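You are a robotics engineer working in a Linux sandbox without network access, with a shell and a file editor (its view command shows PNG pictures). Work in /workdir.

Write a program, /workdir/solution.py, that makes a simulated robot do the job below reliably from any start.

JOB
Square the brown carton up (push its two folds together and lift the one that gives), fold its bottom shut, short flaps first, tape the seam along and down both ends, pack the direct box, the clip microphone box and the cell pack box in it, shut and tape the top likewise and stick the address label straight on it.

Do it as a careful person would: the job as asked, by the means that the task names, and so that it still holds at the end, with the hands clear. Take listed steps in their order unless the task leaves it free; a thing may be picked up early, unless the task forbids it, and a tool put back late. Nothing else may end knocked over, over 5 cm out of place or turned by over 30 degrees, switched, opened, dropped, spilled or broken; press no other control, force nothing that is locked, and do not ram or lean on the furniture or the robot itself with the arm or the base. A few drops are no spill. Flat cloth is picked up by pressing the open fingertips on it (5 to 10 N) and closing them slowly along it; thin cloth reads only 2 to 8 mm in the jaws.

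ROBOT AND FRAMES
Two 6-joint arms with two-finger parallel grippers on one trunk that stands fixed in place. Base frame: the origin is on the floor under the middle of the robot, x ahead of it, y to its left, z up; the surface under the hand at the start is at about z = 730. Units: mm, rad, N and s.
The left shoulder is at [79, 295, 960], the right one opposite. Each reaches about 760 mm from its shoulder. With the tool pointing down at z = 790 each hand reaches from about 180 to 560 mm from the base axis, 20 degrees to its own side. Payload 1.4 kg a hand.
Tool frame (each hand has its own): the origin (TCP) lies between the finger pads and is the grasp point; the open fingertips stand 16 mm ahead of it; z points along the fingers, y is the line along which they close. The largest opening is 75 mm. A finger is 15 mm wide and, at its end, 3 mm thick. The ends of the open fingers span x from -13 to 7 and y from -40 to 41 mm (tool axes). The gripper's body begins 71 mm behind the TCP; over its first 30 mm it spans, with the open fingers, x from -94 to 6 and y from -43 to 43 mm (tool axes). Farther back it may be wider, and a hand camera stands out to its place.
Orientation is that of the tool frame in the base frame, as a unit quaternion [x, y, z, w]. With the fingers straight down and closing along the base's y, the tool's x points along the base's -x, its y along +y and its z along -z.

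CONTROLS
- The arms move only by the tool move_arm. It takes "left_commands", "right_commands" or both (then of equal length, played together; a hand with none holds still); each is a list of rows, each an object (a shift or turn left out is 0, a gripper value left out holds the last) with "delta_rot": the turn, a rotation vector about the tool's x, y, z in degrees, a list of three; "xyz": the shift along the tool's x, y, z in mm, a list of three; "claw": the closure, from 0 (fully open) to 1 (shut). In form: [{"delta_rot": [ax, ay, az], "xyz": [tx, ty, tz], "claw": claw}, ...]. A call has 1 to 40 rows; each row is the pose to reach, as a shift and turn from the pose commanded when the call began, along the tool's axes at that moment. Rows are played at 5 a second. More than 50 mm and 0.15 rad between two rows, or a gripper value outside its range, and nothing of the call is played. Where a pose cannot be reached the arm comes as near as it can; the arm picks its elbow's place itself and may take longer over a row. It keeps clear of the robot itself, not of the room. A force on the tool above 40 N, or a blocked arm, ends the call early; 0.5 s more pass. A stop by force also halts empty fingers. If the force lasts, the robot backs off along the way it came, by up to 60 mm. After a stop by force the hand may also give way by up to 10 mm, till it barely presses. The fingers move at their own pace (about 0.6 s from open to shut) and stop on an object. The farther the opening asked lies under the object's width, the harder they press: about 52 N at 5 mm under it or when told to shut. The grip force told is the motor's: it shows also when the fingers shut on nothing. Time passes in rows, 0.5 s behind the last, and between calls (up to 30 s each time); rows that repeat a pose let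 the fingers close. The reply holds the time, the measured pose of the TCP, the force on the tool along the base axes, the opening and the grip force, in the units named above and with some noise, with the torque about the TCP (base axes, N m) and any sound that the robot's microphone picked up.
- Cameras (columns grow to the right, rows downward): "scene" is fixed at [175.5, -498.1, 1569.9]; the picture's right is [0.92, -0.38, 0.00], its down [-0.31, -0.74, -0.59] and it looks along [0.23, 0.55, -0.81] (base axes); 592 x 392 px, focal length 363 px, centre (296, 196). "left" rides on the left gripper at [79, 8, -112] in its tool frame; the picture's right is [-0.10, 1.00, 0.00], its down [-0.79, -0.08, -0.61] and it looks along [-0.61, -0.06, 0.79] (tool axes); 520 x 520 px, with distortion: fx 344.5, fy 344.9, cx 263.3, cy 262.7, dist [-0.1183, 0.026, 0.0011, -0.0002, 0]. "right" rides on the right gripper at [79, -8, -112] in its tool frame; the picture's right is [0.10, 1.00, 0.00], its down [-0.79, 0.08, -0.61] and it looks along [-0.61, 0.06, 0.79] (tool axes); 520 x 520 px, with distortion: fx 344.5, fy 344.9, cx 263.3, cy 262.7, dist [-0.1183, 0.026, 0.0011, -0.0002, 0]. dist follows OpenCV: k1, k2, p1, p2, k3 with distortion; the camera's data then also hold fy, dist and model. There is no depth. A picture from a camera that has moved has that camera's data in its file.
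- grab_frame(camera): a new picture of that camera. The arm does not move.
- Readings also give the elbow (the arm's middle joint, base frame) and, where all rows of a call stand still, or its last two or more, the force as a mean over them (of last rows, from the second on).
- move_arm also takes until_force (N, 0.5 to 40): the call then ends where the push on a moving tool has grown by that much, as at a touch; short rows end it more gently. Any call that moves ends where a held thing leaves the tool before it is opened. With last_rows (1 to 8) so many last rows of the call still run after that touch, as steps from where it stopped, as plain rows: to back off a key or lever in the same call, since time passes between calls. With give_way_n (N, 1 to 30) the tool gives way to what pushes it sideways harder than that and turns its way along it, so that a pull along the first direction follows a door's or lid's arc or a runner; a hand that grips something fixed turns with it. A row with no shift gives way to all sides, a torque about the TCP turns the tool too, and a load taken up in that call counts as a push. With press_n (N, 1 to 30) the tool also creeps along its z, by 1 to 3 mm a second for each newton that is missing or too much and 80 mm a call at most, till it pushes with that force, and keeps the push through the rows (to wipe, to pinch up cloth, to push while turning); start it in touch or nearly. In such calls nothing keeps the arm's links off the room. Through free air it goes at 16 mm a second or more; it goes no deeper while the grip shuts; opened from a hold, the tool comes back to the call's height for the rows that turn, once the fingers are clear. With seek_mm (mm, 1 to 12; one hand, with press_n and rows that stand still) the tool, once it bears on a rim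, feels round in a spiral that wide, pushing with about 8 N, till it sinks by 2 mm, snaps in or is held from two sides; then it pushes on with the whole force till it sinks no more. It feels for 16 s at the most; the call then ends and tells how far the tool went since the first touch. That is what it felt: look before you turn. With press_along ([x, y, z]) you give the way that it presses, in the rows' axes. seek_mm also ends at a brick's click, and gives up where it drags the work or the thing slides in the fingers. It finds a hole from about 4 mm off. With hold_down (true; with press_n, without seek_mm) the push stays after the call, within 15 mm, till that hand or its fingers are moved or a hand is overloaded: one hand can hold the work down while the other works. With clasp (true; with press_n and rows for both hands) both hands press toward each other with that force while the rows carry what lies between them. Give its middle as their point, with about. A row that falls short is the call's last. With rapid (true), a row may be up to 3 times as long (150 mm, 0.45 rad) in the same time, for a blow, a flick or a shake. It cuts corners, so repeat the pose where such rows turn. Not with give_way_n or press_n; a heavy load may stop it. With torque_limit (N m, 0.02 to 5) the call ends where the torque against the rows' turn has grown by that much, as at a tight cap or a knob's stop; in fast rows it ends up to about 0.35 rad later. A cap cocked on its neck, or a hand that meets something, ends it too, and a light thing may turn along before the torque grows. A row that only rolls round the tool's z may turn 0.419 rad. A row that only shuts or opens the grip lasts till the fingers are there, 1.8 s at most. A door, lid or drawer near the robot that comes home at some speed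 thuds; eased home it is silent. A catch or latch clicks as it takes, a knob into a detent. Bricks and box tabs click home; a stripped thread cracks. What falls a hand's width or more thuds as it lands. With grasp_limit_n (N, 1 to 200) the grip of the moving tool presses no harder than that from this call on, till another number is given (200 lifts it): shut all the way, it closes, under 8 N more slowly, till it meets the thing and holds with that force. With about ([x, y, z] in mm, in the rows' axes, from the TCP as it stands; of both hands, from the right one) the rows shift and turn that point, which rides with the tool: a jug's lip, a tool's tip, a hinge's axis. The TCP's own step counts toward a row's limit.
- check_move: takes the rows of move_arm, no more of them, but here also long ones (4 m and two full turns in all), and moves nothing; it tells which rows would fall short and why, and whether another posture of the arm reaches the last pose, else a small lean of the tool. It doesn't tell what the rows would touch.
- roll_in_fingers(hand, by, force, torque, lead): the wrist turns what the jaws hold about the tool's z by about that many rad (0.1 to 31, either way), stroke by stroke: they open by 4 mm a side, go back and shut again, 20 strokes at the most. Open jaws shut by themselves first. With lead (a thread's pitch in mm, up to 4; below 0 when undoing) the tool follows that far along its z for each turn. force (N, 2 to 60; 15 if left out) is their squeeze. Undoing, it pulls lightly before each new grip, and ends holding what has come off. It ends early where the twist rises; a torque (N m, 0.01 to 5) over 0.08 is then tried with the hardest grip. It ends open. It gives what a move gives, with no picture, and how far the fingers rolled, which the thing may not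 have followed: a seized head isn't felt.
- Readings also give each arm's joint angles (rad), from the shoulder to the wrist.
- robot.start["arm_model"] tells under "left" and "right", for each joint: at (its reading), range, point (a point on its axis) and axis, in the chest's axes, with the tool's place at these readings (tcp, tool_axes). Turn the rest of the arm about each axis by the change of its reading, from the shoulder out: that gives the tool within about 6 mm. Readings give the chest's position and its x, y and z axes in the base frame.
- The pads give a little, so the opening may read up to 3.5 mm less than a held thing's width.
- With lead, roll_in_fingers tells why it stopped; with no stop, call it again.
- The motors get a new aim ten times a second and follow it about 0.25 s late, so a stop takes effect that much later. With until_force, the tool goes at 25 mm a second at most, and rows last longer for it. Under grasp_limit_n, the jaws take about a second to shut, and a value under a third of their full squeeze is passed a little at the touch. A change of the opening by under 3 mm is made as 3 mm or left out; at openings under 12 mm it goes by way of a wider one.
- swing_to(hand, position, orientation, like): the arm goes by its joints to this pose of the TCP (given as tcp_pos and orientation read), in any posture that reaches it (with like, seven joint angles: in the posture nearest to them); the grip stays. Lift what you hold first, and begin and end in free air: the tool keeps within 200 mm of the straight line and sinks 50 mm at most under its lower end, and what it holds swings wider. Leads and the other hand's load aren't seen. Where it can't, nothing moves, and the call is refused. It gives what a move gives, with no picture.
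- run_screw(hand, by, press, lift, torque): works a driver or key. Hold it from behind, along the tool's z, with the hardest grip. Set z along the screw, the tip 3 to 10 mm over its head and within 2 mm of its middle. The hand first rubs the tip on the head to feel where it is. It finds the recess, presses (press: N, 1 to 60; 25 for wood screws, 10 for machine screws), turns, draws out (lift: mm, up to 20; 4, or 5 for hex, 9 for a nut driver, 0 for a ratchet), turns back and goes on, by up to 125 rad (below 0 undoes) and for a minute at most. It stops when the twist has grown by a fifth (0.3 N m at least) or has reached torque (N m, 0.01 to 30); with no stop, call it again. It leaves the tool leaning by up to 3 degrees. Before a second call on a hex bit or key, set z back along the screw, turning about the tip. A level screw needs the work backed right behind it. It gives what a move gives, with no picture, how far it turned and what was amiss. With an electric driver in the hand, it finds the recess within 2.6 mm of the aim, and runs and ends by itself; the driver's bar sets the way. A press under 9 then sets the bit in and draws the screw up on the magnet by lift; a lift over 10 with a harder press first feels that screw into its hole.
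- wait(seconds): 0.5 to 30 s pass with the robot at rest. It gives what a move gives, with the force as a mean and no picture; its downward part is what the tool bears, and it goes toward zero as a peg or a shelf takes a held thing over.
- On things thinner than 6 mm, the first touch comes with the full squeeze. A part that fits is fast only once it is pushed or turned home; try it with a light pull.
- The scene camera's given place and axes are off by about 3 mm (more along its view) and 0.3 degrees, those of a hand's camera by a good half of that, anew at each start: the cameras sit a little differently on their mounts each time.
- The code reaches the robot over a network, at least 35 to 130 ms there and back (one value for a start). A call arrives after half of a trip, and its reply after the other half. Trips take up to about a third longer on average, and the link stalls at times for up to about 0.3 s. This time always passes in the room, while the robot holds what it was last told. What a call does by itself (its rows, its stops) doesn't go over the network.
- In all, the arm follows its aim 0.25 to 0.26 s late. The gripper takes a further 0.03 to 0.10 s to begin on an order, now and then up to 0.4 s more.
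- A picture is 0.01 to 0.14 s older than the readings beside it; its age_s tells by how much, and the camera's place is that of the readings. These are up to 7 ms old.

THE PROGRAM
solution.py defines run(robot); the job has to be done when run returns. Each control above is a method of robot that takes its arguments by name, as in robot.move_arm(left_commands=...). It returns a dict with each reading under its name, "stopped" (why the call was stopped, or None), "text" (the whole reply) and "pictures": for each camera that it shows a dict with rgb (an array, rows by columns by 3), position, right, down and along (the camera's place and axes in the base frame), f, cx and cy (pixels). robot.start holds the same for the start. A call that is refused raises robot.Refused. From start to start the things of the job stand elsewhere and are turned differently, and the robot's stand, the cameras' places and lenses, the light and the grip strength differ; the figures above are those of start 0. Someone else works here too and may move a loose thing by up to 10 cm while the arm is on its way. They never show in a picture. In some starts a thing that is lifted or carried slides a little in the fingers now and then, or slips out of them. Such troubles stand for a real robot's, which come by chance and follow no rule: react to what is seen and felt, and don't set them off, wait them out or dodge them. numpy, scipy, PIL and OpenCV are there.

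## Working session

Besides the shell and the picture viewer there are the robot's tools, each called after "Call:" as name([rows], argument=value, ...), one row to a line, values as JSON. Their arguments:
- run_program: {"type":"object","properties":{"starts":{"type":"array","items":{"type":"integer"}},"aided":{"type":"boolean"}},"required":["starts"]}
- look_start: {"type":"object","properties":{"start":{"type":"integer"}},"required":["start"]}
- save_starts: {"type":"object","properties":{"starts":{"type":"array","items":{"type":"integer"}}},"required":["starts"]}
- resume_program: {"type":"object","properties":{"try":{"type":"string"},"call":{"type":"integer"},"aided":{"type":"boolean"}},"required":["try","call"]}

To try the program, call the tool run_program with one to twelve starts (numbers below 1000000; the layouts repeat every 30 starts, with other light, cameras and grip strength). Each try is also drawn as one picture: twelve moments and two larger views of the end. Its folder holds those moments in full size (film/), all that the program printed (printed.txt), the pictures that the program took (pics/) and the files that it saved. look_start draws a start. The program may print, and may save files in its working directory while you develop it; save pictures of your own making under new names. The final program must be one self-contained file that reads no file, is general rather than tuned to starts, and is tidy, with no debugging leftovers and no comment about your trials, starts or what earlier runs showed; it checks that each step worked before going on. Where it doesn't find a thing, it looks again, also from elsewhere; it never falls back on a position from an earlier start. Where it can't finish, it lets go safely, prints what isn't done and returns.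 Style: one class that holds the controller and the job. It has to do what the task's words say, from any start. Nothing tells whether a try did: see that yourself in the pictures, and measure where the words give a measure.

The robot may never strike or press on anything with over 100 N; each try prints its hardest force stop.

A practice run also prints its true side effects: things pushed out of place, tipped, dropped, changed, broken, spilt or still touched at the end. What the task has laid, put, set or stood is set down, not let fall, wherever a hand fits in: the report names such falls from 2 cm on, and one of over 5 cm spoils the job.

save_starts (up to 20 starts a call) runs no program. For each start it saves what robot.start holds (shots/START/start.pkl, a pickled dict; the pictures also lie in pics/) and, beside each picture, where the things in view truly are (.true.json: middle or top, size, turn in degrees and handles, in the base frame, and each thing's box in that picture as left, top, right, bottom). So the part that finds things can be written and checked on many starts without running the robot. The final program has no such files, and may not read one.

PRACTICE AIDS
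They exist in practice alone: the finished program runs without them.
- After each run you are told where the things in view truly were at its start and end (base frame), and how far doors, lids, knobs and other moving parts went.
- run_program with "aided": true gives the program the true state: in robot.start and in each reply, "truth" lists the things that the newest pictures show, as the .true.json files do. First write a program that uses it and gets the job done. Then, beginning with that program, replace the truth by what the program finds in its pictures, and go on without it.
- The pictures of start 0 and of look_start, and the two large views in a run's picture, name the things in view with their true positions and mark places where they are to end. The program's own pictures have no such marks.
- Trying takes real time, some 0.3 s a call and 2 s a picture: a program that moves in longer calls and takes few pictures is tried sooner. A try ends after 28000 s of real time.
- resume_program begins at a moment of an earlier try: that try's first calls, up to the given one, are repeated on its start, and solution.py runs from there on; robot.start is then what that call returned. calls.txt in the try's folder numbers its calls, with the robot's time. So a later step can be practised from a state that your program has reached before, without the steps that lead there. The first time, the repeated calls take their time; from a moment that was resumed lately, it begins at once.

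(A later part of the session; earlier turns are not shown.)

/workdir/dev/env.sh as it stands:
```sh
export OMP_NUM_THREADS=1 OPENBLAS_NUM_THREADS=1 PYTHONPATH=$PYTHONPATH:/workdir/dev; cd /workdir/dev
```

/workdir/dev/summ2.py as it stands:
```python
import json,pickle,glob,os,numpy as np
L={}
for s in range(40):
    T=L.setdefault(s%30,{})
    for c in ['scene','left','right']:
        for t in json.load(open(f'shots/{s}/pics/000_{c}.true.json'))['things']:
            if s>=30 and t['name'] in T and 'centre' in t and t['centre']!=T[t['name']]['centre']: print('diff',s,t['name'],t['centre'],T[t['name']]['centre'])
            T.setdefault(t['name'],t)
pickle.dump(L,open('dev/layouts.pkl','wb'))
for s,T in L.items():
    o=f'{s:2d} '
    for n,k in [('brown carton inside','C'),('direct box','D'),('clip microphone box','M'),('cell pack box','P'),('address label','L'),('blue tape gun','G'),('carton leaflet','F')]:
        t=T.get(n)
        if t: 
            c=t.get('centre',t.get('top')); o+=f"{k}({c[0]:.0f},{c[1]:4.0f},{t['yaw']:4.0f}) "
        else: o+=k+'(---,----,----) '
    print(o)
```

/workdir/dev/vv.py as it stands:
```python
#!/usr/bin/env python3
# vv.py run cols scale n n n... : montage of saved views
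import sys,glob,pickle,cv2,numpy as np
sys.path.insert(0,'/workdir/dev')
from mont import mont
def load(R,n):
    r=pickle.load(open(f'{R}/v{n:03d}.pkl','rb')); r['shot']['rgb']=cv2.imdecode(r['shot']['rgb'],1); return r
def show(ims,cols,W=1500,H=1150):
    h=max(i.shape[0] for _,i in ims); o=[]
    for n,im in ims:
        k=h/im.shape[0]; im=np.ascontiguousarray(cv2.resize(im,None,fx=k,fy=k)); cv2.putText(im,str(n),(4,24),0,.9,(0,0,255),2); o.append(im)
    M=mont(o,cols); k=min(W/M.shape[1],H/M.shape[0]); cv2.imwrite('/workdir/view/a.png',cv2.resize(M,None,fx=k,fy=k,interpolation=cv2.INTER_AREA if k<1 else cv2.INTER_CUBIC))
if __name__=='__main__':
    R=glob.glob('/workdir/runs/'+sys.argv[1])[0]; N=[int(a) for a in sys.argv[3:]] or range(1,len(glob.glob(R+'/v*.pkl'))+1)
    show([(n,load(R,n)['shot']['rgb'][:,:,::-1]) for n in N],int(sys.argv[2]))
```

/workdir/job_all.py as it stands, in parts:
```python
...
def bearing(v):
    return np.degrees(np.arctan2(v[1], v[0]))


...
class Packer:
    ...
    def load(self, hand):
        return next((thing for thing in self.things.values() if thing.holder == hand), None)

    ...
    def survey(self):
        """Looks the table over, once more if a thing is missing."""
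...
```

```bash
cd /workdir; cat src/b_motion.py
```

```text
class Packer:
    """The controller and the job."""

    def __init__(self, robot):
        self.robot = robot
        self.reply = robot.start
        self.random = np.random.default_rng(0)
        self.error = {hand: np.zeros(len(ARM_SPREAD)) for hand in HANDS}
        self.error['scene'] = np.zeros(len(SCENE_SPREAD))
        self.aim = {hand: self.joints(hand) for hand in HANDS}
        self.width = {hand: WIDEST for hand in HANDS}
        self.mounts = {hand: self.mount(hand) for hand in HANDS}
        self.busy = ()
        self.adrift = set()
        self.things = {}
        self.unseen = [part((700, 0, TABLE), (540, 900, 105)), part((900, 0, TABLE), (300, 900, 290))]
        self.sounds = []
        self.table = None
        self.turns = LYING
        self.stations = {}
        self.homes = {}
        self.gun_worth = 20
        self.trim = np.zeros(3)
        self.mislaid = set()
        self.taped = []
        self.packed = []
        self.hold = None
        self.labelled = False

    # ------------------------------------------------------------------------------------ true kinematics

    def joints(self, hand):
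        return np.delete(np.array(self.reply[hand + '_joint angles'], float), 2)

    def foot(self, hand):
        """Pose that takes the nominal arm to where it really stands."""
        error, pivot = self.error[hand], SHOULDER[hand] - 40 * UP
        R = turn(error[6:9])
        return pivot - R @ pivot + error[9:12], R

    def forward(self, hand, q):
        """True joint points, TCP and tool axes at these joint readings."""
        points, _, p, R = chain(hand, q + self.error[hand][:6] + sag(hand, q))
        shift, tilt = self.foot(hand)
        return points @ tilt.T + shift, p @ tilt.T + shift, tilt @ R

    def inverse(self, hand, pose):
        """Joint readings at which the tool truly has this pose."""
        shift, tilt = self.foot(hand)
        q = solve_arm(hand, (pose[0] - shift) @ tilt, tilt.T @ pose[1]) - self.error[hand][:6]
        return q - sag(hand, q)

    def pose(self, hand):
        return self.forward(hand, self.joints(hand))[1:]

    def aimed(self, hand):
        return self.forward(hand, self.aim[hand])[1:]

    def spot(self, hand, spot=(-1.5, 0, 16)):
        p, R = self.pose(hand)
        return p + R @ vec(*spot)

    def pushing(self, hand, pose, *loads):
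        """The aim at which the soft arm rests at a pose while it exerts (point, force) loads."""
        q = self.inverse(hand, pose)
        if slack(q) < -12:
            return pose
        points, axes, p, _ = chain(hand, q)
        torque = sum((axes * np.cross(point + p - pose[0] - points, force)).sum(1) for point, force in loads)
        return self.forward(hand, q + torque / 1000 / STIFFNESS)[1:]

    # ------------------------------------------------------------------------------------------ clearance

    def load(self, hand):
        return next((thing for thing in self.things.values() if thing.holder == hand), None)

    def load_balls(self, thing, grip):
        """Balls that fill a thing which has this pose in the tool frame."""
        inside = copy.copy(thing)
        inside.p, inside.R = grip
        balls = []
        for piece in parts_of(inside, hidden=True):
            radius = max(piece.half.min(), 8)
            points = lattice(piece, max(1.2 * radius, 25), radius)
            balls.append(np.c_[points, np.full(len(points), radius)])
        return np.vstack(balls)

    def balls(self, hand, q, width=None, load=True):
        """Balls that cover an arm at a posture, or at each of a stack; load may be a (thing, grip) pair."""
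        points, p, R = self.forward(hand, q)
        local = hand_balls(hand, self.width[hand] if width is None else width)
        if load is True:
            load = self.load(hand) and (self.load(hand), self.load(hand).grip)
        if load:
            local = np.vstack([local, self.load_balls(*load)])
        links = [(0, 0, 50), (1, .25, 42), (1, .5, 42), (1, .75, 42), (2, 0, 46), (2, .2, 44), (2, .4, 44),
                 (2, .6, 42), (2, .8, 40), (3, 0, 40), (3, .5, 40)]
        arm = np.stack([points[..., k, :] * (1 - t) + points[..., k + 1, :] * t for k, t, _ in links], -2)
        centres = np.concatenate([arm, p[..., None, :] + local[:, :3] @ np.swapaxes(R, -1, -2)], -2)
        radii = np.r_[[radius for _, _, radius in links], local[:, 3]]
        return np.concatenate([centres, np.broadcast_to(radii[:, None], centres.shape[:-1] + (1,))], -1)

    def obstacles(self, skip=()):
        """The parts of all that stands around, but for the named things."""
        pieces = PLATFORM + self.unseen + ([] if 'table' in skip else [TABLE_TOP])
        for thing in self.things.values():
            if thing.name not in skip and not thing.holder:
                pieces = pieces + parts_of(thing, hidden=True)
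        return pieces

    def clearance(self, hand, q, skip=(), width=None, load=True):
        """Distance of an arm from the room, the things and its own foot."""
        balls = self.balls(hand, q, width, load)
        foot = beads(SHOULDER[hand] - 150 * UP, SHOULDER[hand], 62, 4)
        gap = np.minimum(gaps(balls, self.obstacles(skip)), ball_gaps(balls[..., 9:, :], foot))
        return np.minimum(gap, ball_gaps(balls[..., 11:, :], balls[..., 1:5, :]))

    def apart(self, hand, q, width=None):
        """Distance of an arm from the other one."""
        return ball_gaps(self.balls(hand, q, width), self.balls(OTHER[hand], self.aim[OTHER[hand]]))

    def route(self, hand, goal, width=None, room=22):
        """Postures that lead to a goal through free air and keep a load over the table; None if there are none."""
        ends, load = np.array([self.aim[hand], goal]), self.load(hand)
        weight = vec(400, 400, 350, 220, 200, 130)

        def margins(q):
            _, p, R = self.forward(hand, q)
            over_table = self.on_table((p + R @ load.grip[0])[:, None]) - 30 if load else np.full(len(q), room)
            return np.c_[self.clearance(hand, q, width=width), self.apart(hand, q, width) - 2 * room, over_table]

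        tight = np.minimum(margins(ends), room) - 2

        def free(q):
            away = np.linalg.norm((q[:, None] - ends) * weight, axis=-1)
            wrist = self.forward(hand, q)[0][:, 4] - SHOULDER[hand]
            ahead = (rz(SIDE[hand] * np.degrees(q[:, 0])) @ wrist[..., None])[:, 0, 0]
            need = np.minimum((tight + 0.08 * away[..., None]).min(1), room)
            return (margins(q) >= need).all(1) & (ahead > 70)

        def passable(a, b):
            return free(np.linspace(a, b, 3 + int(np.linalg.norm((a - b) * weight) / 14))[1:-1]).all()

        if passable(*ends):
            return [goal]
        _, p, R = self.forward(hand, ends)
        nodes, known = ends, {(0, 1): False}
        for spread in (0.2, 0.4, 0.7):
            lifts = [self.inverse(hand, (p + up * UP - back * R[..., 2], R))
                     for up, back in self.random.uniform(0, 400 * spread, (12, 2)) * (1, 0.6)]
            line = np.linspace(*ends, 60) + self.random.normal(0, spread, (60, 6)) - vec(0, spread / 2, 0, 0, 0, 0)
            fresh = np.vstack(lifts + [line])
            fresh = fresh[slack(fresh) > 3]
            nodes = np.vstack([nodes, fresh[free(fresh)]]) if len(fresh) else nodes
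            cost = np.linalg.norm((nodes[:, None] - nodes) * weight, axis=-1) + 60
            for _ in range(120):
                for (i, j), good in known.items():
                    cost[i, j] = cost[j, i] = cost[i, j] if good else np.inf
                before = dijkstra(cost, indices=0, return_predecessors=True)[1]
                if before[1] < 0:
                    break
                way = [1]
                while way[0]:
                    way.insert(0, before[way[0]])
                for edge in map(tuple, np.sort(np.c_[way[:-1], way[1:]])):
                    if edge not in known:
                        known[edge] = passable(*nodes[list(edge)])
                    if not known[edge]:
                        break
                else:
                    return list(nodes[way[1:]])
        return None

    # --------------------------------------------------------------------------------------------- moving

    def call(self, control, **arguments):
        self.reply = getattr(self.robot, control)(**arguments)
        self.sounds.append(str(self.reply.get('heard') or ''))
        for thing in self.things.values():
            if thing.holder:
                thing.p, thing.R = compose(self.pose(thing.holder), thing.grip)
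        return self.reply

    def anchor(self, hand):
        """Makes the arm's aim known again, by aiming it at where it is."""
        self.aim[hand] = np.clip(self.joints(hand), LOWER, UPPER)
        self.adrift.discard(hand)
        _, _, p, R = chain(hand, self.aim[hand])
        try:
            self.call('swing_to', hand=hand, position=p.tolist(),
                      orientation=Rotation.from_matrix(R).as_quat().tolist(), like=self.reply[hand + '_joint angles'])
        except self.robot.Refused:
            self.aim[hand] = self.joints(hand)

    def play(self, postures, width=None, hold=0, **options):
        """Plays equally long lists of postures; a width is one opening or one for each posture."""
        count = len(next(iter(postures.values())))
        width = {hand: np.broadcast_to(opening, count) for hand, opening in (width or {}).items()}
        rows, last = [], dict(self.aim)
        for k in list(range(count)) + [count - 1] * hold:
            pieces = 1
            while True:
                cut = {hand: np.linspace(last[hand], postures[hand][k], pieces + 1) for hand in postures}
                poses = [list(zip(*chain(hand, cut[hand])[2:])) for hand in cut]
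                if all(steps_between(a, b, 45, 0.14) == 1 for line in poses for a, b in zip(line, line[1:])):
                    break
                pieces += 1
            rows += [(k, {hand: cut[hand][i + 1] for hand in cut}) for i in range(pieces)]
            last = rows[-1][1]
        for first in range(0, len(rows), 40):
            batch, commands = rows[first:first + 40], {}
            for hand in postures:
                origin = invert(chain(hand, self.aim[hand])[2:])
                commands[hand + '_commands'] = []
                for k, posture in batch:
                    p, R = compose(origin, chain(hand, posture[hand])[2:])
                    row = {'xyz': p.tolist(), 'delta_rot': np.degrees(turn_between(np.eye(3), R)).tolist()}
                    if hand in width:
                        self.width[hand] = float(np.clip(width[hand][k], 0, WIDEST))
                        row['claw'] = 1 - self.width[hand] / WIDEST
                    commands[hand + '_commands'].append(row)
            stopped = self.call('move_arm', **commands, **options)['stopped']
            self.aim.update(batch[-1][1])
            self.adrift.update(hand for hand in HANDS for key in self.reply if f'{hand} hand out of reach' in key)
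            if stopped:
                for hand in HANDS:
                    self.anchor(hand)
                raise RuntimeError(f'a move was stopped: {stopped}')

    def posture(self, hand, pose):
        """Joint readings for a pose; at the limits of the arm the tool leans a little about its fingertips."""
        q = self.inverse(hand, pose)
        if slack(q) < 0:
            R = np.array([lean for lean, _ in LEANS]) @ pose[1]
            q = self.inverse(hand, (pose[0] + 16 * (pose[1][:, 2] - R[..., 2]), R))
            worth = np.minimum(slack(q), 0) + 0.001 * slack(q) - 0.3 * vec(*[angle for _, angle in LEANS])
            q = q[worth.argmax()]
        if slack(q) < -6:
            raise RuntimeError(f'the {hand} hand cannot reach {pose[0].round()}')
        return np.clip(q, LOWER, UPPER)

    def move(self, paths, step=25, width=None, **options):
        """Moves one hand or both along straight lines to a pose, or through equally long lists of poses."""
        paths = {hand: [self.aimed(hand)] + (path if isinstance(path, list) else [path])
                 for hand, path in paths.items()}
        postures, counts = {hand: [] for hand in paths}, []
        for leg in range(len(next(iter(paths.values()))) - 1):
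            counts.append(max(steps_between(path[leg], path[leg + 1], step, 0.11) for path in paths.values()))
            for hand, path in paths.items():
                postures[hand] += [self.posture(hand, blend(path[leg], path[leg + 1], (k + 1) / counts[-1]))
                                   for k in range(counts[-1])]
        width = {hand: np.repeat(np.broadcast_to(opening, len(counts)), counts)
                 for hand, opening in (width or {}).items()}
        self.play(postures, width, **options)
        for hand in self.adrift.intersection(paths):
            if np.linalg.norm(self.pose(hand)[0] - self.aimed(hand)[0]) > 35:
                raise RuntimeError(f'the {hand} hand has not come to its aim')

    def move_both(self, pose_of, *stages, **options):
        """Moves both hands through the poses that a function gives for a hand and each stage's arguments."""
        self.move({hand: [pose_of(hand, *stage) for stage in stages] for hand in HANDS}, **options)

    def grip(self, hand, width, **options):
        self.play({hand: [self.aim[hand]] * 3}, {hand: width}, **options)

    def travel(self, hand, goal, width=None, hold=1):
        """Takes an arm through free air to a pose or a posture, sending the other arm aside if need be."""
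        goal = self.posture(hand, goal) if isinstance(goal, tuple) else goal
        other, widest = OTHER[hand], max(self.width[hand], width or 0)
        if hand in self.adrift:
            self.anchor(hand)
        for room in (22, 22, 22, 8):
            clear = self.clearance(hand, goal, width=widest) > -8 and self.apart(hand, goal, widest) > 0
            way = self.route(hand, goal, widest, room) if clear or room < 22 else None
            if way and self.follow(hand, way, width, hold):
                return
            if way:
                self.back_off(hand)
            if other not in self.busy and not self.at_rest(other):
                self.follow(other, self.route(other, self.resting(other)) or [self.aim[other]])
        raise RuntimeError(f'the {hand} arm finds no free way')

    def gather(self, poses, width):
        """Takes one hand or both through free air to their poses."""
        for k, (hand, pose) in enumerate(poses.items()):
            with self.keeping(*list(poses)[:k]):
                self.travel(hand, pose, width.get(hand), hold=2)

    def follow(self, hand, way, width=None, hold=1):
        """Leads an arm through some postures; tells whether it has arrived."""
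        postures = [q for q in way for _ in range(2)][:-1]
        self.play({hand: postures}, None if width is None else {hand: width}, hold)
        arrived = np.abs(self.joints(hand) - self.aim[hand]).max() < (0.2 if self.load(hand) else 0.07)
        if not arrived or hand in self.adrift:
            self.anchor(hand)
            if arrived:
                self.play({hand: way[-1:]}, hold=hold)
        return arrived

    def resting(self, hand):
        s = SIDE[hand]
        return self.inverse(hand, (vec(75, 560 * s, 1040), rz(87 * s) @ ry(-25) @ DOWN))

    def at_rest(self, hand):
        return np.abs(self.aim[hand] - self.resting(hand)).max() < 0.01

    def rest(self, *hands):
        for hand in hands:
            if not self.at_rest(hand):
                self.travel(hand, self.resting(hand))

    @contextmanager
    def keeping(self, *hands):
        """Within this, these hands are not sent out of the other one's way."""
        before, self.busy = self.busy, self.busy + hands
        try:
            yield
        finally:
            self.busy = before

    def back_off(self, hand):
        """Takes a hand straight away from what it is close to, by the way that gains the most room."""
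        (p, R), q, plans = self.pose(hand), self.joints(hand), []
        if self.clearance(hand, q) > 12 and self.apart(hand, q) > 75:
            return
        for back, up, aside, ahead, pitch in itertools.product((0, 1), (0, 1, 2), (0, 1), (0, 1), (0, 15)):
            way = -back * R[:, 2] + vec(ahead, aside * SIDE[hand], up)
            if way.any():
                poses = [(p + 70 * share * unit(way), ry(-pitch * share) @ R) for share in (0.2, 0.5, 1)]
                apart = self.apart(hand, np.array([self.inverse(hand, pose) for pose in poses]))
                room = np.minimum(self.ease(hand, poses, None, load=True), 15) + 0.5 * np.minimum(apart, 110)
                plans.append((room.sum() + back - ahead, poses[-1]))
        self.play({hand: [self.posture(hand, blend((p, R), max(plans, key=lambda plan: plan[0])[1], share))
                          for share in np.linspace(0, 1, 7)[1:]]}, hold=1)

    def settle(self, hand, pose, within=1.5):
        """Leans the aim against sag and friction till the tool is at a pose; gives the shift that took."""
        for _ in range(3):
            miss = pose[0] + 16 * pose[1][:, 2] - self.spot(hand, (0, 0, 16))
            if np.linalg.norm(miss) < within:
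                break
            self.move({hand: shifted(self.aimed(hand), np.clip(0.8 * miss, -8, 8))}, hold=1)
        return self.aimed(hand)[0] - pose[0]

    def feel(self, hand, direction, spot, limit):
        """Creeps along a direction till a spot of the tool stops following; gives that spot's place."""
        places = [self.spot(hand, spot)]
        for _ in range(int(limit / 2)):
            self.move({hand: shifted(self.aimed(hand), 2 * direction)}, hold=1)
            places.append(self.spot(hand, spot))
            if len(places) > 3 and (places[-1] - places[-3]) @ direction < 1.6:
                return places[-2]
        raise RuntimeError(f'the {hand} hand feels nothing where it should')

    def dwell(self, seconds):
        self.call('wait', seconds=seconds)

    def heard(self, sound, since):
        return any(sound in heard for heard in self.sounds[since:])
```

```bash
cd /workdir; cat src/d_stations.py; cat src/a_poses.py
```

```text
    # ---------------------------------------------------------------------------------- places to work at

    def frame(self):
        """The carton's middle and heading."""
        carton = self.things['carton']
        return carton.p, rz(bearing(carton.R[:, 0]) - 90)

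    def posed_carton(self, turns, c, Y, shape):
        """A copy of the carton after so many quarter turns away from the robot."""
        carton = copy.copy(self.things['carton'])
        carton.p, carton.R, carton.shape = c, Y @ ry(90 * turns) @ ON_ITS_FRONT, vec(*shape)
        self.stand(carton)
        return carton

    def set_carton(self, turns, c, Y, shape):
        self.turns, self.things['carton'] = turns, self.posed_carton(turns, c, Y, shape)

    def on_table(self, points):
        """How far inside the table's front and left edges the outermost point lies."""
        local = (points - self.table.p) @ self.table.R
        return np.minimum(local[..., 0], -local[..., 1]).min(-1)

    def ease(self, hand, poses, width, skip=(), load=None):
        """For each pose, the smaller of the arm's clearance and its slack."""
        q = self.inverse(hand, (np.array([p for p, _ in poses]), np.array([R for _, R in poses])))
        ease = slack(q)
        good = ease > -10
        if good.any():
            ease[good] = np.minimum(ease[good], self.clearance(hand, q[good], skip, width, load))
        return ease

    def rehearsal(self, station, c, Y):
        """The outermost tool poses (hand, poses, width, load) and the shapes of the carton in the work at a place."""
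        gun = self.things['gun'], invert(GUN_WORK)
        straight, keys, cartons = np.r_[90, np.zeros(8)], [], []

        def tipping(middle):
            keys.append(('right', [at_fork(middle, Y, 0, 58, depth, 5) for depth in (-35, 28)], 45, None))

        def sliding(middle):
            keys.extend((hand, [astride(hand, level(middle, z) + Y @ vec(-44, 0, 0), Y, 52, 42, 15)
                                for z in (800, 900)], WIDEST, None) for hand in HANDS)

        if station == 'square':
            tube = level(c, TABLE + 74) + Y @ vec(0, 70, 0)
            keys += [(hand, [at_fold(hand, c, Y, 10, z) for z in (4, 70)], FOLD_WIDTH[hand], None) for hand in HANDS]
            keys.append(('right', [in_notch(tube + Y @ vec(0, -100, -70), Y, a)[0] for a in (60, 100, 135)], 60, None))
            tipping(tube)
            cartons = [self.posed_carton(LYING, c + Y @ vec(0, y, 0), Y, np.r_[shear, np.zeros(8)])
                       for y, shear in ((0, 2), (70, 90), (120, 135))]
        for turns in {'tape': STANDING, 'pack': [UPRIGHT]}.get(station, []):
            middle = level(c, STANDING[turns])
            cartons.append(self.posed_carton(turns, middle, Y, np.r_[90, [90 * (turns == UPRIGHT)] * 4, np.zeros(4)]))
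            for hand in HANDS:
                folds = [on_short_flap(hand, middle, Y, *a)[0] for a in ((0, 56, 25), (90,), (145,))]
                if station == 'pack':
                    folds += [on_short_flap(hand, middle, Y, 0, 35, 65)[0], inside_short_flap(hand, middle, Y, 0)[0]]
                else:
                    folds += [on_long_flap(hand, middle, Y, *a)[0] for a in ((0, 56, 22), (90,))]
                keys.append((hand, folds, 0, None))
            if turns == UPRIGHT:
                sliding(middle)
            if station == 'tape':
                keys.append(('left', [on_both_flaps(middle, Y, 48)[0], over_the_gun(middle, Y, 0),
                                      over_the_gun(middle, Y, 50)], 40, None))
                way = ((-150, -50, 80), (-116, -50, 80), (-86, 18, 76), (20, 12, 35), (88, 12, 3), (119, -55, 3),
                       (220, -55, 45))
                keys.append(('right', [compose(gun_at(middle, Y, vec(3, y, z), raised), GUN_WORK)
                                       for y, z, raised in way], 22, gun))
        if station == 'tape' or (station == 'turn' and self.turns == INVERTED):
            keys += [(hand, [astride(hand, level(c, 851) + Y @ vec(-44, 0, 0), Y, 62, 45, 15),
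                             astride(hand, level(c, 848) + Y @ vec(15, 0, 0), Y, -10, 45, 15)], WIDEST, None)
                     for hand in HANDS]
        elif station == 'turn':
            tipping(level(c, TABLE + 74))
        if station == 'tape':
            tube = level(c, TABLE + 74) + Y @ vec(15, 0, 0)
            tipping(tube)
            keys.append(('right', [at_fork(level(c, STANDING[INVERTED] + 8), Y, 90, 0, 28)], 0, None))
            cartons.append(self.posed_carton(LYING_AGAIN, tube, Y, np.r_[90, [90] * 4, np.zeros(4)]))
        if station == 'pack':
            cartons.append(self.posed_carton(UPRIGHT, c, Y, np.r_[90, [90] * 4, -60, -60, 0, 0]))
            keys += [('left', [self.packing_pose(name, level(c, STANDING[UPRIGHT]), Y, up)[0] for up in (6, 95)],
                      60, None) for name in BOXES]
        return keys, cartons

    def comfort(self, station, c, Y, skip=()):
        """The least room, slack and support that a place offers for its work."""
        keys, cartons = self.rehearsal(station, c, Y)
        skip = ('table', 'carton', *BOXES, *skip)
        eases = [self.ease(hand, poses, width, skip + ('gun',) * bool(load), load).min()
                 for hand, poses, width, load in keys]
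        for carton in cartons:
            points = np.vstack([lattice(piece, 70) for piece in parts_of(carton)])
            eases += [gaps(np.c_[points, np.zeros(len(points))], self.obstacles(skip)),
                      self.on_table(carton.p[None]) - (65 if station == 'square' else 55)]
        return min(eases)

    def best_place(self, station, wanted, skip=(), enough=18):
        """The most comfortable place for a station, and of good ones the nearest to the wanted x, y and yaw."""
        def worth(x):
            return (min(self.comfort(station, level(x, TABLE), rz(x[2]), skip), enough)
                    - 0.03 * np.linalg.norm((x - wanted) * (1, 1, 3)))

        starts = [wanted + (dx, dy, 0) for dx in (0, -35, 40) for dy in (0, -60, 60)]
        scores = [worth(x) for x in starts]
        best, score = starts[np.argmax(scores)], max(scores)
        for size in (24, 24, 12, 12, 6):
            for step in np.vstack([np.eye(3), -np.eye(3)]) * (size, size, size / 3):
                value = worth(best + step)
                if value > score:
                    best, score = best + step, value
        return level(best, TABLE), rz(best[2])

    def choose_stations(self):
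        """Settles where the carton is squared, taped and packed; the gun and the boxes will make way."""
        self.stations['tape'] = self.best_place('tape', vec(440, -110, 3), ['gun'])
        self.stations['pack'] = self.best_place('pack', vec(410, 45, 0), ['gun'])
        self.stations['square'] = self.frame()
        if self.comfort('square', *self.frame(), ['gun']) < 10:
            self.stations['square'] = self.best_place('square', vec(440, -160, 0), ['gun'], 25)

    def reserved(self, stations):
        """Balls that fill the room which the arms and the carton need at these stations."""
        balls, cartons = [], []
        for station in stations:
            keys, shapes = self.rehearsal(station, *self.stations[station])
            cartons += shapes
            for hand, poses, width, load in keys:
                for pose in poses:
                    q = self.inverse(hand, pose)
                    balls += [self.balls(hand, q, width, load)] if slack(q) > -12 else []
        if 'square' in stations:
            (a, A), (b, B) = self.frame(), self.stations['square']
            spin = wrap(bearing(B[:, 0]) - bearing(A[:, 0]))
            cartons += [self.posed_carton(LYING, a + (b - a) * share, rz(spin * part_way) @ A, self.things['carton'].shape)
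                        for share in (0, 1) for part_way in np.linspace(0, 1, 1 + int(abs(spin) / 15))]
        points = np.vstack([lattice(piece, 50) for carton in cartons for piece in parts_of(carton)])
        balls = np.vstack(balls + [np.c_[points, np.full(len(points), 8)]])
        return balls[balls[:, 2] - balls[:, 3] < TABLE + 85]

    def room_for(self, thing, reserved):
        """How far a thing is from the reserved room, from all other things and from the table's edges."""
        pieces = parts_of(thing, hidden=True)
        points = np.vstack([lattice(piece, 30) for piece in pieces])
        others = self.obstacles(('table', 'carton', thing.name))
        return min(gaps(reserved, pieces), gaps(np.c_[points, np.zeros(len(points))], others) - 8,
                   self.on_table(points) + 8)

    def free_places(self, thing, reserved, xs, ys, yaws):
        """Copies of a thing at places on the table, each with its room, if it has any."""
        places = []
        for x, y in itertools.product(xs, ys):
            ball = vec(x, y, thing.p[2], 20)[None]
            if ball_gaps(ball, reserved) < 0 or self.on_table(ball[:, :3]) < 25:
                continue
            near = reserved[np.linalg.norm(reserved[:, :2] - (x, y), axis=1) < 260]
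            for yaw in yaws:
                moved = copy.copy(thing)
                moved.p, moved.R = ball[0, :3], rz(yaw)
                places.append((self.room_for(moved, near if len(near) else reserved), moved))
        return [place for place in places if place[0] > -10]


# ------------------------------------------------------------------------------------------- tool poses
# c is the carton's middle and Y its heading: x away from the robot, y along the seams to the left.

FOLD_SPOT = {'left': (0, -3, 16), 'right': (0, -30, 16)}
FOLD_LEAN = {'left': -33, 'right': 30}
FOLD_WIDTH = {'left': 0, 'right': 60}
# The height of each fingertip's edge when it sits in a fold, and when the finger rests on the table.
FOLD_HEIGHT = {'left': 2.3, 'right': 9.5}
FOLD_HEEL = {'left': 2.8, 'right': 1.0}
# How far ahead of its middle and how high the carton is clasped as it lies or stands, and the hands' pitch.
CLASP = {LYING: (0, 848, 10), INVERTED: (-44, 851, 62), LYING_AGAIN: (0, 848, 10), UPRIGHT: (-44, 800, 52)}
CLASP_LEAN = 44
LIFT = 32
LABEL_ASIDE = -36
STANDING = {INVERTED: TABLE + 121, UPRIGHT: TABLE + 53}
# Tool poses on the gun's handle: the one that works with it, and those that may carry it.
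GUN_WORK = vec(-42, -18.5, -2), rz(180) @ DOWN
GUN_CARRY = [(GUN_WORK[0], ry(-pitch) @ GUN_WORK[1]) for pitch in (0, 12, -12)]
GUN_CARRY += [(vec(-72, -18.5, -2), ry(-pitch) @ DOWN) for pitch in (0, 10, 20, 30, 40, 50)]
GUN_CARRY += [(vec(-52, -18.5, -2), ry(-pitch) @ GUN_WORK[1]) for pitch in (-24, 24)]
# Where each box goes in the carton, how far from its middle it is gripped, and how the hand leans there.
PACKING = {'direct box': ((-7, -3), 22, 0), 'clip microphone box': ((18, -37), 36, -8),
           'cell pack box': ((16, 60), -12, -9)}


def level(point, height):
    return vec(point[0], point[1], height)


def at_fold(hand, c, Y, out, height):
    """A leaning fingertip beside a fold of the flat carton."""
    point = level(c, TABLE + height) + Y @ vec(0, SIDE[hand] * (174 + out), 0)
    return tip_at(point, Y @ rx(FOLD_LEAN[hand]) @ DOWN, FOLD_SPOT[hand])


def in_notch(foot, Y, shear, up=0):
    """The right pad's corner in the notch on top of the wall that stands on foot, and that corner's place."""
    point = foot + Y @ vec(0, -140 * cos(shear) - 2, 140 * sin(shear) + up)
    return tip_at(point, Y @ rx(np.interp(shear, (100, 130), (30, 12))) @ DOWN, FOLD_SPOT['right']), point


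def hinged_at(c, Y, foot, tipped):
    """The middle of the tube when it is tipped about its far lower edge, which is foot ahead of its middle."""
    return c + Y @ (np.eye(3) - ry(tipped)) @ vec(foot, 0, -74)


def at_fork(c, Y, tipped, pitch, depth, low=0):
    """The right fingers around the upper near flap of the tube, whose edge is depth inside and low under them."""
    R = Y @ ry(90 - pitch) @ rz(25) @ ry(90) @ rz(-90)
    return c + Y @ ry(tipped) @ vec(-121, 0, 72) + R @ vec(0, -low, depth - 16), R


def astride(hand, point, Y, pitch, lean, out):
    """An open hand whose lower pad faces an end wall, level with a point of the carton's middle plane."""
    s = SIDE[hand]
    return tip_at(point + Y @ vec(0, s * (104 + out), 0), Y @ ry(-pitch) @ rx(-s * lean) @ DOWN, (-1.5, s * 37.5, 16))


def sideways(hand, lean, pitch):
    """Tool axes of a hand that reaches in from its own side with the camera underneath."""
    return ry(-pitch) @ rx(-SIDE[hand] * lean) @ rz(-90 * SIDE[hand]) @ DOWN


def on_short_flap(hand, c, Y, angle, radius=56, out=0):
    """Tool pose, point of touch and way of the push for shut fingers that fold a short flap in."""
    s = SIDE[hand]
    normal = Y @ vec(0, s * cos(angle), sin(angle))
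    point = c + Y @ vec(0, s * (102 - radius * sin(angle)), 47 + radius * cos(angle)) + (2 + out) * normal
    R = Y @ sideways(hand, np.interp(angle, (0, 90, 135, 160), (52, 45, 36, 25)), 10)
    return tip_at(point, R, (np.interp(angle, (35, 60), (-9, 6)), 0, 16)), point, -normal


def inside_short_flap(hand, c, Y, angle, radius=55, out=0):
    """The same for the outer pad of a hand that bends a short flap outward."""
    s = SIDE[hand]
    normal = Y @ vec(0, s * cos(angle), -sin(angle))
    point = c + Y @ vec(0, s * (102 + radius * sin(angle)), 47 + radius * cos(angle)) - (2 + out) * normal
    R = Y @ ry(-10) @ rx(-s * np.interp(angle, (0, 70), (8, 45))) @ DOWN
    return tip_at(point, R, (-1.5, -s * 25, 16)), point, normal


def on_long_flap(hand, c, Y, angle, radius=56, out=0):
    """The same for a long flap: the left hand has the far one, the right hand the near one."""
    s = SIDE[hand]
    normal = Y @ vec(s * cos(angle), 0, sin(angle))
    point = (c + Y @ vec(s * (72 - radius * sin(angle)), 8 + 4 * s, 51 + radius * cos(angle))
             + (2 + out + 5 * cos(angle)) * normal)
    R = Y @ sideways(hand, np.interp(angle, (0, 40), (58, 52)), 8)
    return tip_at(point, R, (6 * sin(angle), 0, 16)), point, -normal


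def on_both_flaps(c, Y, angle, up=0):
    """Tool pose, point of touch and opening for the left hand with a finger on each long flap."""
    point = c + Y @ vec(0, 80, 51 + 52 * cos(angle) + 2 * sin(angle) + up)
    return tip_at(point, Y @ sideways('left', 45, 0), (6, 0, 16)), point, 2 * (72 - 52 * sin(angle))


def over_the_gun(c, Y, up):
    """The left fingertips on the shut flaps, reaching over the gun at the carton's left end."""
    return tip_at(c + Y @ vec(8, 0, 54 + up), Y @ rz(-80) @ ry(-34) @ rz(-48) @ DOWN)


def gun_at(c, Y, place, raised):
    """Pose of the gun with its roller at a place, counted from the middle of the carton's top."""
    R = Y @ rz(-90) @ rx(90) @ rz(-raised)
    return c + Y @ (place + 54 * UP) - R @ ROLLER, R


def box_grip(thing, yaw, pitch, offset, depth):
    """Tool pose in a box's frame, and the box's width between the pads."""
    half = thing.parts[0].half
    point = rz(yaw) @ vec(-offset, 0, half[2] - depth)
    return tip_at(point, rz(yaw) @ ry(-pitch) @ DOWN), 2 * half[1 if yaw % 180 == 0 else 0]


def opening_for(name, girth):
    return min(WIDEST, girth + (44 if name == 'gun' else 20))


def label_axes(pitch, skew, flip):
    """Axes of a tool that pinches a level label which stretches along -y from it."""
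    return rx(-pitch) @ DOWN @ ry(skew) @ rz(180 * flip)


def on_top(point, heading, roll, lean=38):
    """Shut fingertips on a point, leaning so far that the give of the wrist keeps their push light."""
    return tip_at(point, rz(heading) @ ry(-lean) @ rz(roll) @ DOWN, (6, 0, 16))
```

```bash
. /workdir/dev/env.sh; python3 summ2.py | cut -c1-220
```

```text
Traceback (most recent call last):
  File "/workdir/dev/summ2.py", line 6, in <module>
    for t in json.load(open(f'shots/{s}/pics/000_{c}.true.json'))['things']:
                       ~~~~^^^^^^^^^^^^^^^^^^^^^^^^^^^^^^^^^^^^^
FileNotFoundError: [Errno 2] No such file or directory: 'shots/0/pics/000_scene.true.json'
```

Call:
look_start(start=22)

```text
t: 0.0
left_tcp_pos: [323.0, 82.8, 945.8]
left_orientation: [0.002, 1.0, 0.004, -0.002]
left_contact_force: [-0.2, 0.9, -0.1]
left_wrist_torque: [0.02, -0.02, -0.02]
left_width: 75.0
left_gripper_force: 0.2
left_joint angles: [0.618, 0.414, 0.0, 1.461, 1.274, 1.576, 0.616]
left_elbow: [163.0, 226.9, 1201.9]
right_tcp_pos: [283.7, -175.6, 1018.1]
right_orientation: [-0.001, 1.0, 0.003, 0.0]
right_contact_force: [-0.2, -0.1, -0.3]
right_wrist_torque: [0.01, -0.01, 0.04]
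right_width: 75.0
right_gripper_force: 0.0
right_joint angles: [0.433, 0.096, 0.0, 1.574, 1.47, 1.566, 0.431]
right_elbow: [101.0, -281.0, 1223.0]
chest position: [-0.0, 0.1, 959.8]
chest axes: [[1.0, -0.0004, 0.0], [0.0004, 1.0, 0.0], [0.0, 0.0, 1.0]]
pictures: runs/084_start22/pics/000_scene.png, runs/084_start22/pics/000_right.png, runs/084_start22/pics/000_left.png
```

View /workdir/runs/084_start22/pics/000_scene.png

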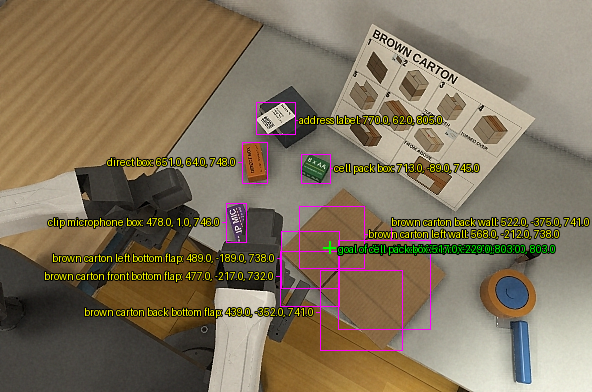

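```bash
cd /workdir; python3 dev/summ2.py | cut -c1-200
```

```text
diff 36 address label [604.0, 238.0, 805.0] [605.0, 238.0, 805.0]
diff 36 brown carton front top flap [506.0, 30.0, 732.0] [506.0, 29.0, 732.0]
diff 36 blue tape gun [441.0, -444.0, 759.0] [440.0, -444.0, 759.0]
diff 36 address label [604.0, 238.0, 805.0] [605.0, 238.0, 805.0]
diff 36 brown carton front top flap [506.0, 30.0, 732.0] [506.0, 29.0, 732.0]
diff 36 blue tape gun [441.0, -444.0, 759.0] [440.0, -444.0, 759.0]
diff 36 address label [604.0, 238.0, 805.0] [605.0, 238.0, 805.0]
diff 36 brown carton front top flap [506.0, 30.0, 732.0] [506.0, 29.0, 732.0]
diff 36 blue tape gun [441.0, -444.0, 759.0] [440.0, -444.0, 759.0]
 0 C(375,-103, -88) D(346, 303, -24) M(342, 172, -60) P(452,  90,  -5) L(499, 265, -63) G(---,----,----) F(---,----,----) 
 1 C(422,-151,   0) D(501,  58, -10) M(306, 127,-127) P(489, 185,-161) L(644, 152,-113) G(462,-462,  31) F(765,-215, -89) 
 2 C(414,-232,  63) D(496, 145,-172) M(360, 142,  49) P(607,-166, 123) L(635,  45,-108) G(485,-507,  11) F(783,-374, -95) 
 3 C(493,-136, -90) D(518, 104, -93) M(439, 157,-106) P(594,  23,-115) L(721,  54, -90) G(562,-522,  10) F(---,----,----) 
 4 C(346,-190, -61) D(538,  72, 164) M(357, 216, 148) P(626,-163,  32) L(643, 101,-101) G(513,-507,   8) F(795,-261, -91) 
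 5 C(412,-170, -96) D(407, 251,-124) M(346,  73, -77) P(552, 100, 179) L(651,  95, -86) G(---,----,----) F(775,-253, -93) 
 6 C(401, -49, -53) D(404, 174, -96) M(318, 242, -81) P(501, 210,-101) L(605, 238, -76) G(440,-444,  10) F(---,----,----) 
 7 C(342,-168, -87) D(480, 199,-158) M(392,  61, 113) P(582,-133,  24) L(646,  71,-106) G(517,-458,   5) F(---,----,----) 
 8 C(443,-136, -90) D(565,  63,-118) M(341, 125, -95) P(547, 190,   5) L(671,  54, -90) G(512,-522,  10) F(---,----,----) 
 9 C(433, -74, -93) D(541, 152,  86) M(397, 203, -22) P(650, -13, 153) L(699, 186,-102) G(486,-404,   9) F(---,----,----) 
10 C(413,-284, -19) D(379, -25,  11) M(342, 203, -67) P(592, -77, -14) L(647,  62,-100) G(---,----,----) F(---,----,----) 
11 C(361, -87,-107) D(397, 335,-143) M(402, 199,-168) P(548,  88, -44) L(661, 177, -79) G(---,----,----) F(---,----,----) 
12 C(286,-177, -83) D(403, 186, 135) M(284,  18,  63) P(593, -21,  50) L(514, 127,-106) G(403,-539,  -4) F(737,-307, -92) 
13 C(455,-220, -96) D(438, -60,-179) M(414,  84,  46) P(601,  45,  -2) L(721, -46, -90) G(---,----,----) F(---,----,----) 
14 C(350, -98, -36) D(387, 261,  39) M(261, 229, -52) P(443, 138, -87) L(562, 114, -75) G(408,-405,   0) F(---,----,----) 
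15 C(473,-162, -77) D(584,  73,-145) M(397, 187,  59) P(550, 212,-114) L(696, 101, -87) G(---,----,----) F(---,----,----) 
16 C(393, -86, -90) D(439, 210, 133) M(405,  83,  -1) P(526,  56,-176) L(621, 104, -90) G(462,-472,  10) F(---,----,----) 
17 C(392,-284,  -6) D(473,  82,  82) M(375,  55,  99) P(451, -54,  -3) L(571,  57, -86) G(494,-592,  29) F(---,----,----) 
18 C(392,-220, -76) D(402,  -9, 173) M(413, 102, 113) P(528,  62, 106) L(671,  33,-111) G(---,----,----) F(---,----,----) 
19 C(427,-179, -74) D(503,  94, 171) M(401,  42,  97) P(650,  32,-141) L(745,  45, -94) G(---,----,----) F(---,----,----) 
20 C(447,-112, -89) D(400, 166, 100) M(364,  53,  -9) P(493,  96, -14) L(608, 120, -73) G(484,-485,  34) F(---,----,----) 
21 C(462,-232, -65) D(486,  46, 158) M(503, 144, 165) P(702,  64,   6) L(666, -70, -93) G(---,----,----) F(---,----,----) 
22 C(517,-229,-106) D(651,  64,  40) M(478,   1,  48) P(713, -89, -90) L(770,  62,-115) G(---,----,----) F(---,----,----) 
23 C(272,-251, -61) D(405,  66,-151) M(378, -36,-171) P(556, -94,   5) L(539,  66,-123) G(---,----,----) F(---,----,----) 
24 C(444,-314,-106) D(474,  73,-100) M(369,-133,-138) P(483, -44,-140) L(683, -33,-101) G(---,----,----) F(---,----,----) 
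25 C(393,-186, -90) D(419, 144,-176) M(376,   4,  80) P(495,  60, -84) L(621,   4, -90) G(---,----,----) F(---,----,----) 
26 C(499, -74,-150) D(537, 230, 113) M(434, 133,  83) P(343,  98, 126) L(621, 104, -90) G(462,-472,  10) F(---,----,----) 
27 C(404,-106,-104) D(542,  82,  -2) M(369, 103,-163) P(496, 206,-123) L(673, 110, -94) G(---,----,----) F(---,----,----) 
28 C(393, -36, -90) D(417, 293, 174) M(318, 138,  94) P(456, 139,  41) L(621, 154, -90) G(462,-422,  10) F(---,----,----) 
29 C(486,-177,-114) D(431,  33, 121) M(359, 146,  18) P(484, 197,-159) L(715,  49, -62) G(---,----,----) F(---,----,----) 
```

```bash
. /workdir/dev/env.sh; cat off.py | head -60; python3 - <<'E'
from dry2 import *
for n in ['22','43','33','35']:
    R='/workdir/runs/S_start'+n
    e,th,tb,T=pickle.load(open(R+'/survey.pkl','rb'))
    print(n,tb.p.round(),round(bearing(tb.R[:,0])),np.degrees(e['left'][:6]).round(1),e['left'][9:].round())
E
```

```text
# offline helpers: load the source and saved views
import sys,glob,pickle,cv2,numpy as np,time,copy
sys.path.insert(0,'/workdir/dev')
from vv import load,show
exec(compile(''.join(open(f).read() for f in sorted(glob.glob('/workdir/src/*.py'))),'/workdir/job_all.py','exec'))
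open('/workdir/job_all.py','w').write(''.join(open(f).read() for f in sorted(glob.glob('/workdir/src/*.py'))))
np.set_printoptions(suppress=True,linewidth=200,precision=1)
def packer(R):
    class Rb: start=pickle.load(open(sorted(glob.glob(R+'/start.pkl') or glob.glob('/workdir/runs/*_'+R.split('_')[-1]+'/start.pkl'))[-1],'rb'))
    return Packer(Rb)
def views(P,R,N):
    V=[];T={}
    for n in N:
        r=load(R,n); P.reply=r['reply']; v=P.view_of(r['camera'],r['shot']); v.n=n; v.rec=r; V.append(v); T.update(r['truth'])
    return V,T
def draw(P,v,things=None,colour=None):
    im=cv2.cvtColor(v.hsv,cv2.COLOR_HSV2BGR); im=np.clip(im*170,0,255)
    if colour: im=.3*im+tint(v,colour)[0][...,None]*170
    im[v.hidden>0]=im[v.hidden>0]*.6+(60,0,0); im=cv2.resize(im.astype('u1'),None,fx=2,fy=2)
    for t in (things if things is not None else list(P.things.values())+([P.table] if P.table else [])):
        for p in outline(v,t,4)[3]: cv2.circle(im,tuple(int(a) for a in (p*2+.5)*8),8,(0,0,255),-1,shift=3)
    return im
NAMES={'gun':'blue tape gun','feeder':'label feeder','leaflet':'carton leaflet',**{n:n for n in BOXES}}
def carton_truth(T):
    a=90
    for n,f in(('left wall',lambda v:v),('right wall',lambda v:v),('back wall',lambda v:180-v)):
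        if 'brown carton '+n in T: a=f(T['brown carton '+n]['now'])
    e=vec(-cos(a),sin(a),0); W={'front':-70*e,'back':70*e,'left':vec(100,0,0),'right':vec(-100,0,0)}; M=[];Q=[]
    for w,m in W.items():
        t=T.get('brown carton' if w=='front' else f'brown carton {w} wall')
        if t: M.append(m+{'front':vec(0,-2,0),'back':vec(0,2,0),'left':2*np.cross(e,UP),'right':-2*np.cross(e,UP)}[w]); Q.append(t['centre'])
        for end,sg in(('top',1),('bottom',-1)):
            t=T.get(f'brown carton {w} {end} flap')
            if t: M.append(m+{'front':vec(0,-2,0),'back':vec(0,2,0),'left':2*np.cross(e,UP),'right':-2*np.cross(e,UP)}[w]+vec(0,0,sg*(51 if w in('front','back') else 47))); Q.append(t['pivot'])
    M=np.array(M);Q=np.array(Q,float)
    if len(M)<3: return None
    R=Rotation.align_vectors(Q-Q.mean(0),M-M.mean(0))[0].as_matrix(); return Q.mean(0)-R@M.mean(0),R,a
def upgrade(P):
    for n,t in P.things.items():
        for k,v in vars(new_thing(n,t.colour,t.parts,t.p[2]-TABLE)).items(): vars(t).setdefault(k,v)
    return P
def state(R,K):
    P=packer(R); vars(P).update(pickle.load(open(f'{R}/ck_{K}.pkl','rb'))['state']); return upgrade(P)
def surveyed(n):
    R=f'/workdir/runs/S_start{n}'; P=packer(R); P.error,P.things,P.table,T=pickle.load(open(R+'/survey.pkl','rb')); P.unseen=[part(P.table.p+P.table.R@vec(780,0,0),(100,1500,900),P.table.R)]
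    P.aim={h:P.resting(h) for h in HANDS}; return upgrade(P)
def eases(P,st,x,y,a):
    keys,cartons=P.rehearsal(st,vec(x,y,TABLE),rz(a))
    return f'{x} {y} {a} '+' '.join(h[0]+','.join(f'{min(e,30):.0f}'.replace('30','.').replace('-100','X') for e in P.ease(h,poses,w,('table','carton','gun',*BOXES),l)) for h,poses,w,l in keys)+f" T{P.on_table(vec(x,y,0)[None]):.0f}"
22 [389. 290. 730.] 0 [-0.1 -0.2 -0.  -6.8  1.4  0.7] [-30.  -1.   3.  -0.   0.   0.   2.   0.  -1.]
43 [343. 296. 730.] 0 [ 1.  -0.4 -0.2  4.   2.3 -0.2] [17. -0. -3. -0. -0. -0.  0. -0. -1.]
33 [350. 394. 730.] 0 [ 0.3 -0.2 -0.5  2.5  0.6 -1.6] [16. -1. -5. -0. -0. -0.  0. -0. -1.]
35 [246. 393. 730.] 0 [ 0.4 -0.   0.3 -3.5  1.4  0.4] [-8. -1.  2. -0.  0.  0. -0. -0. -4.]
```

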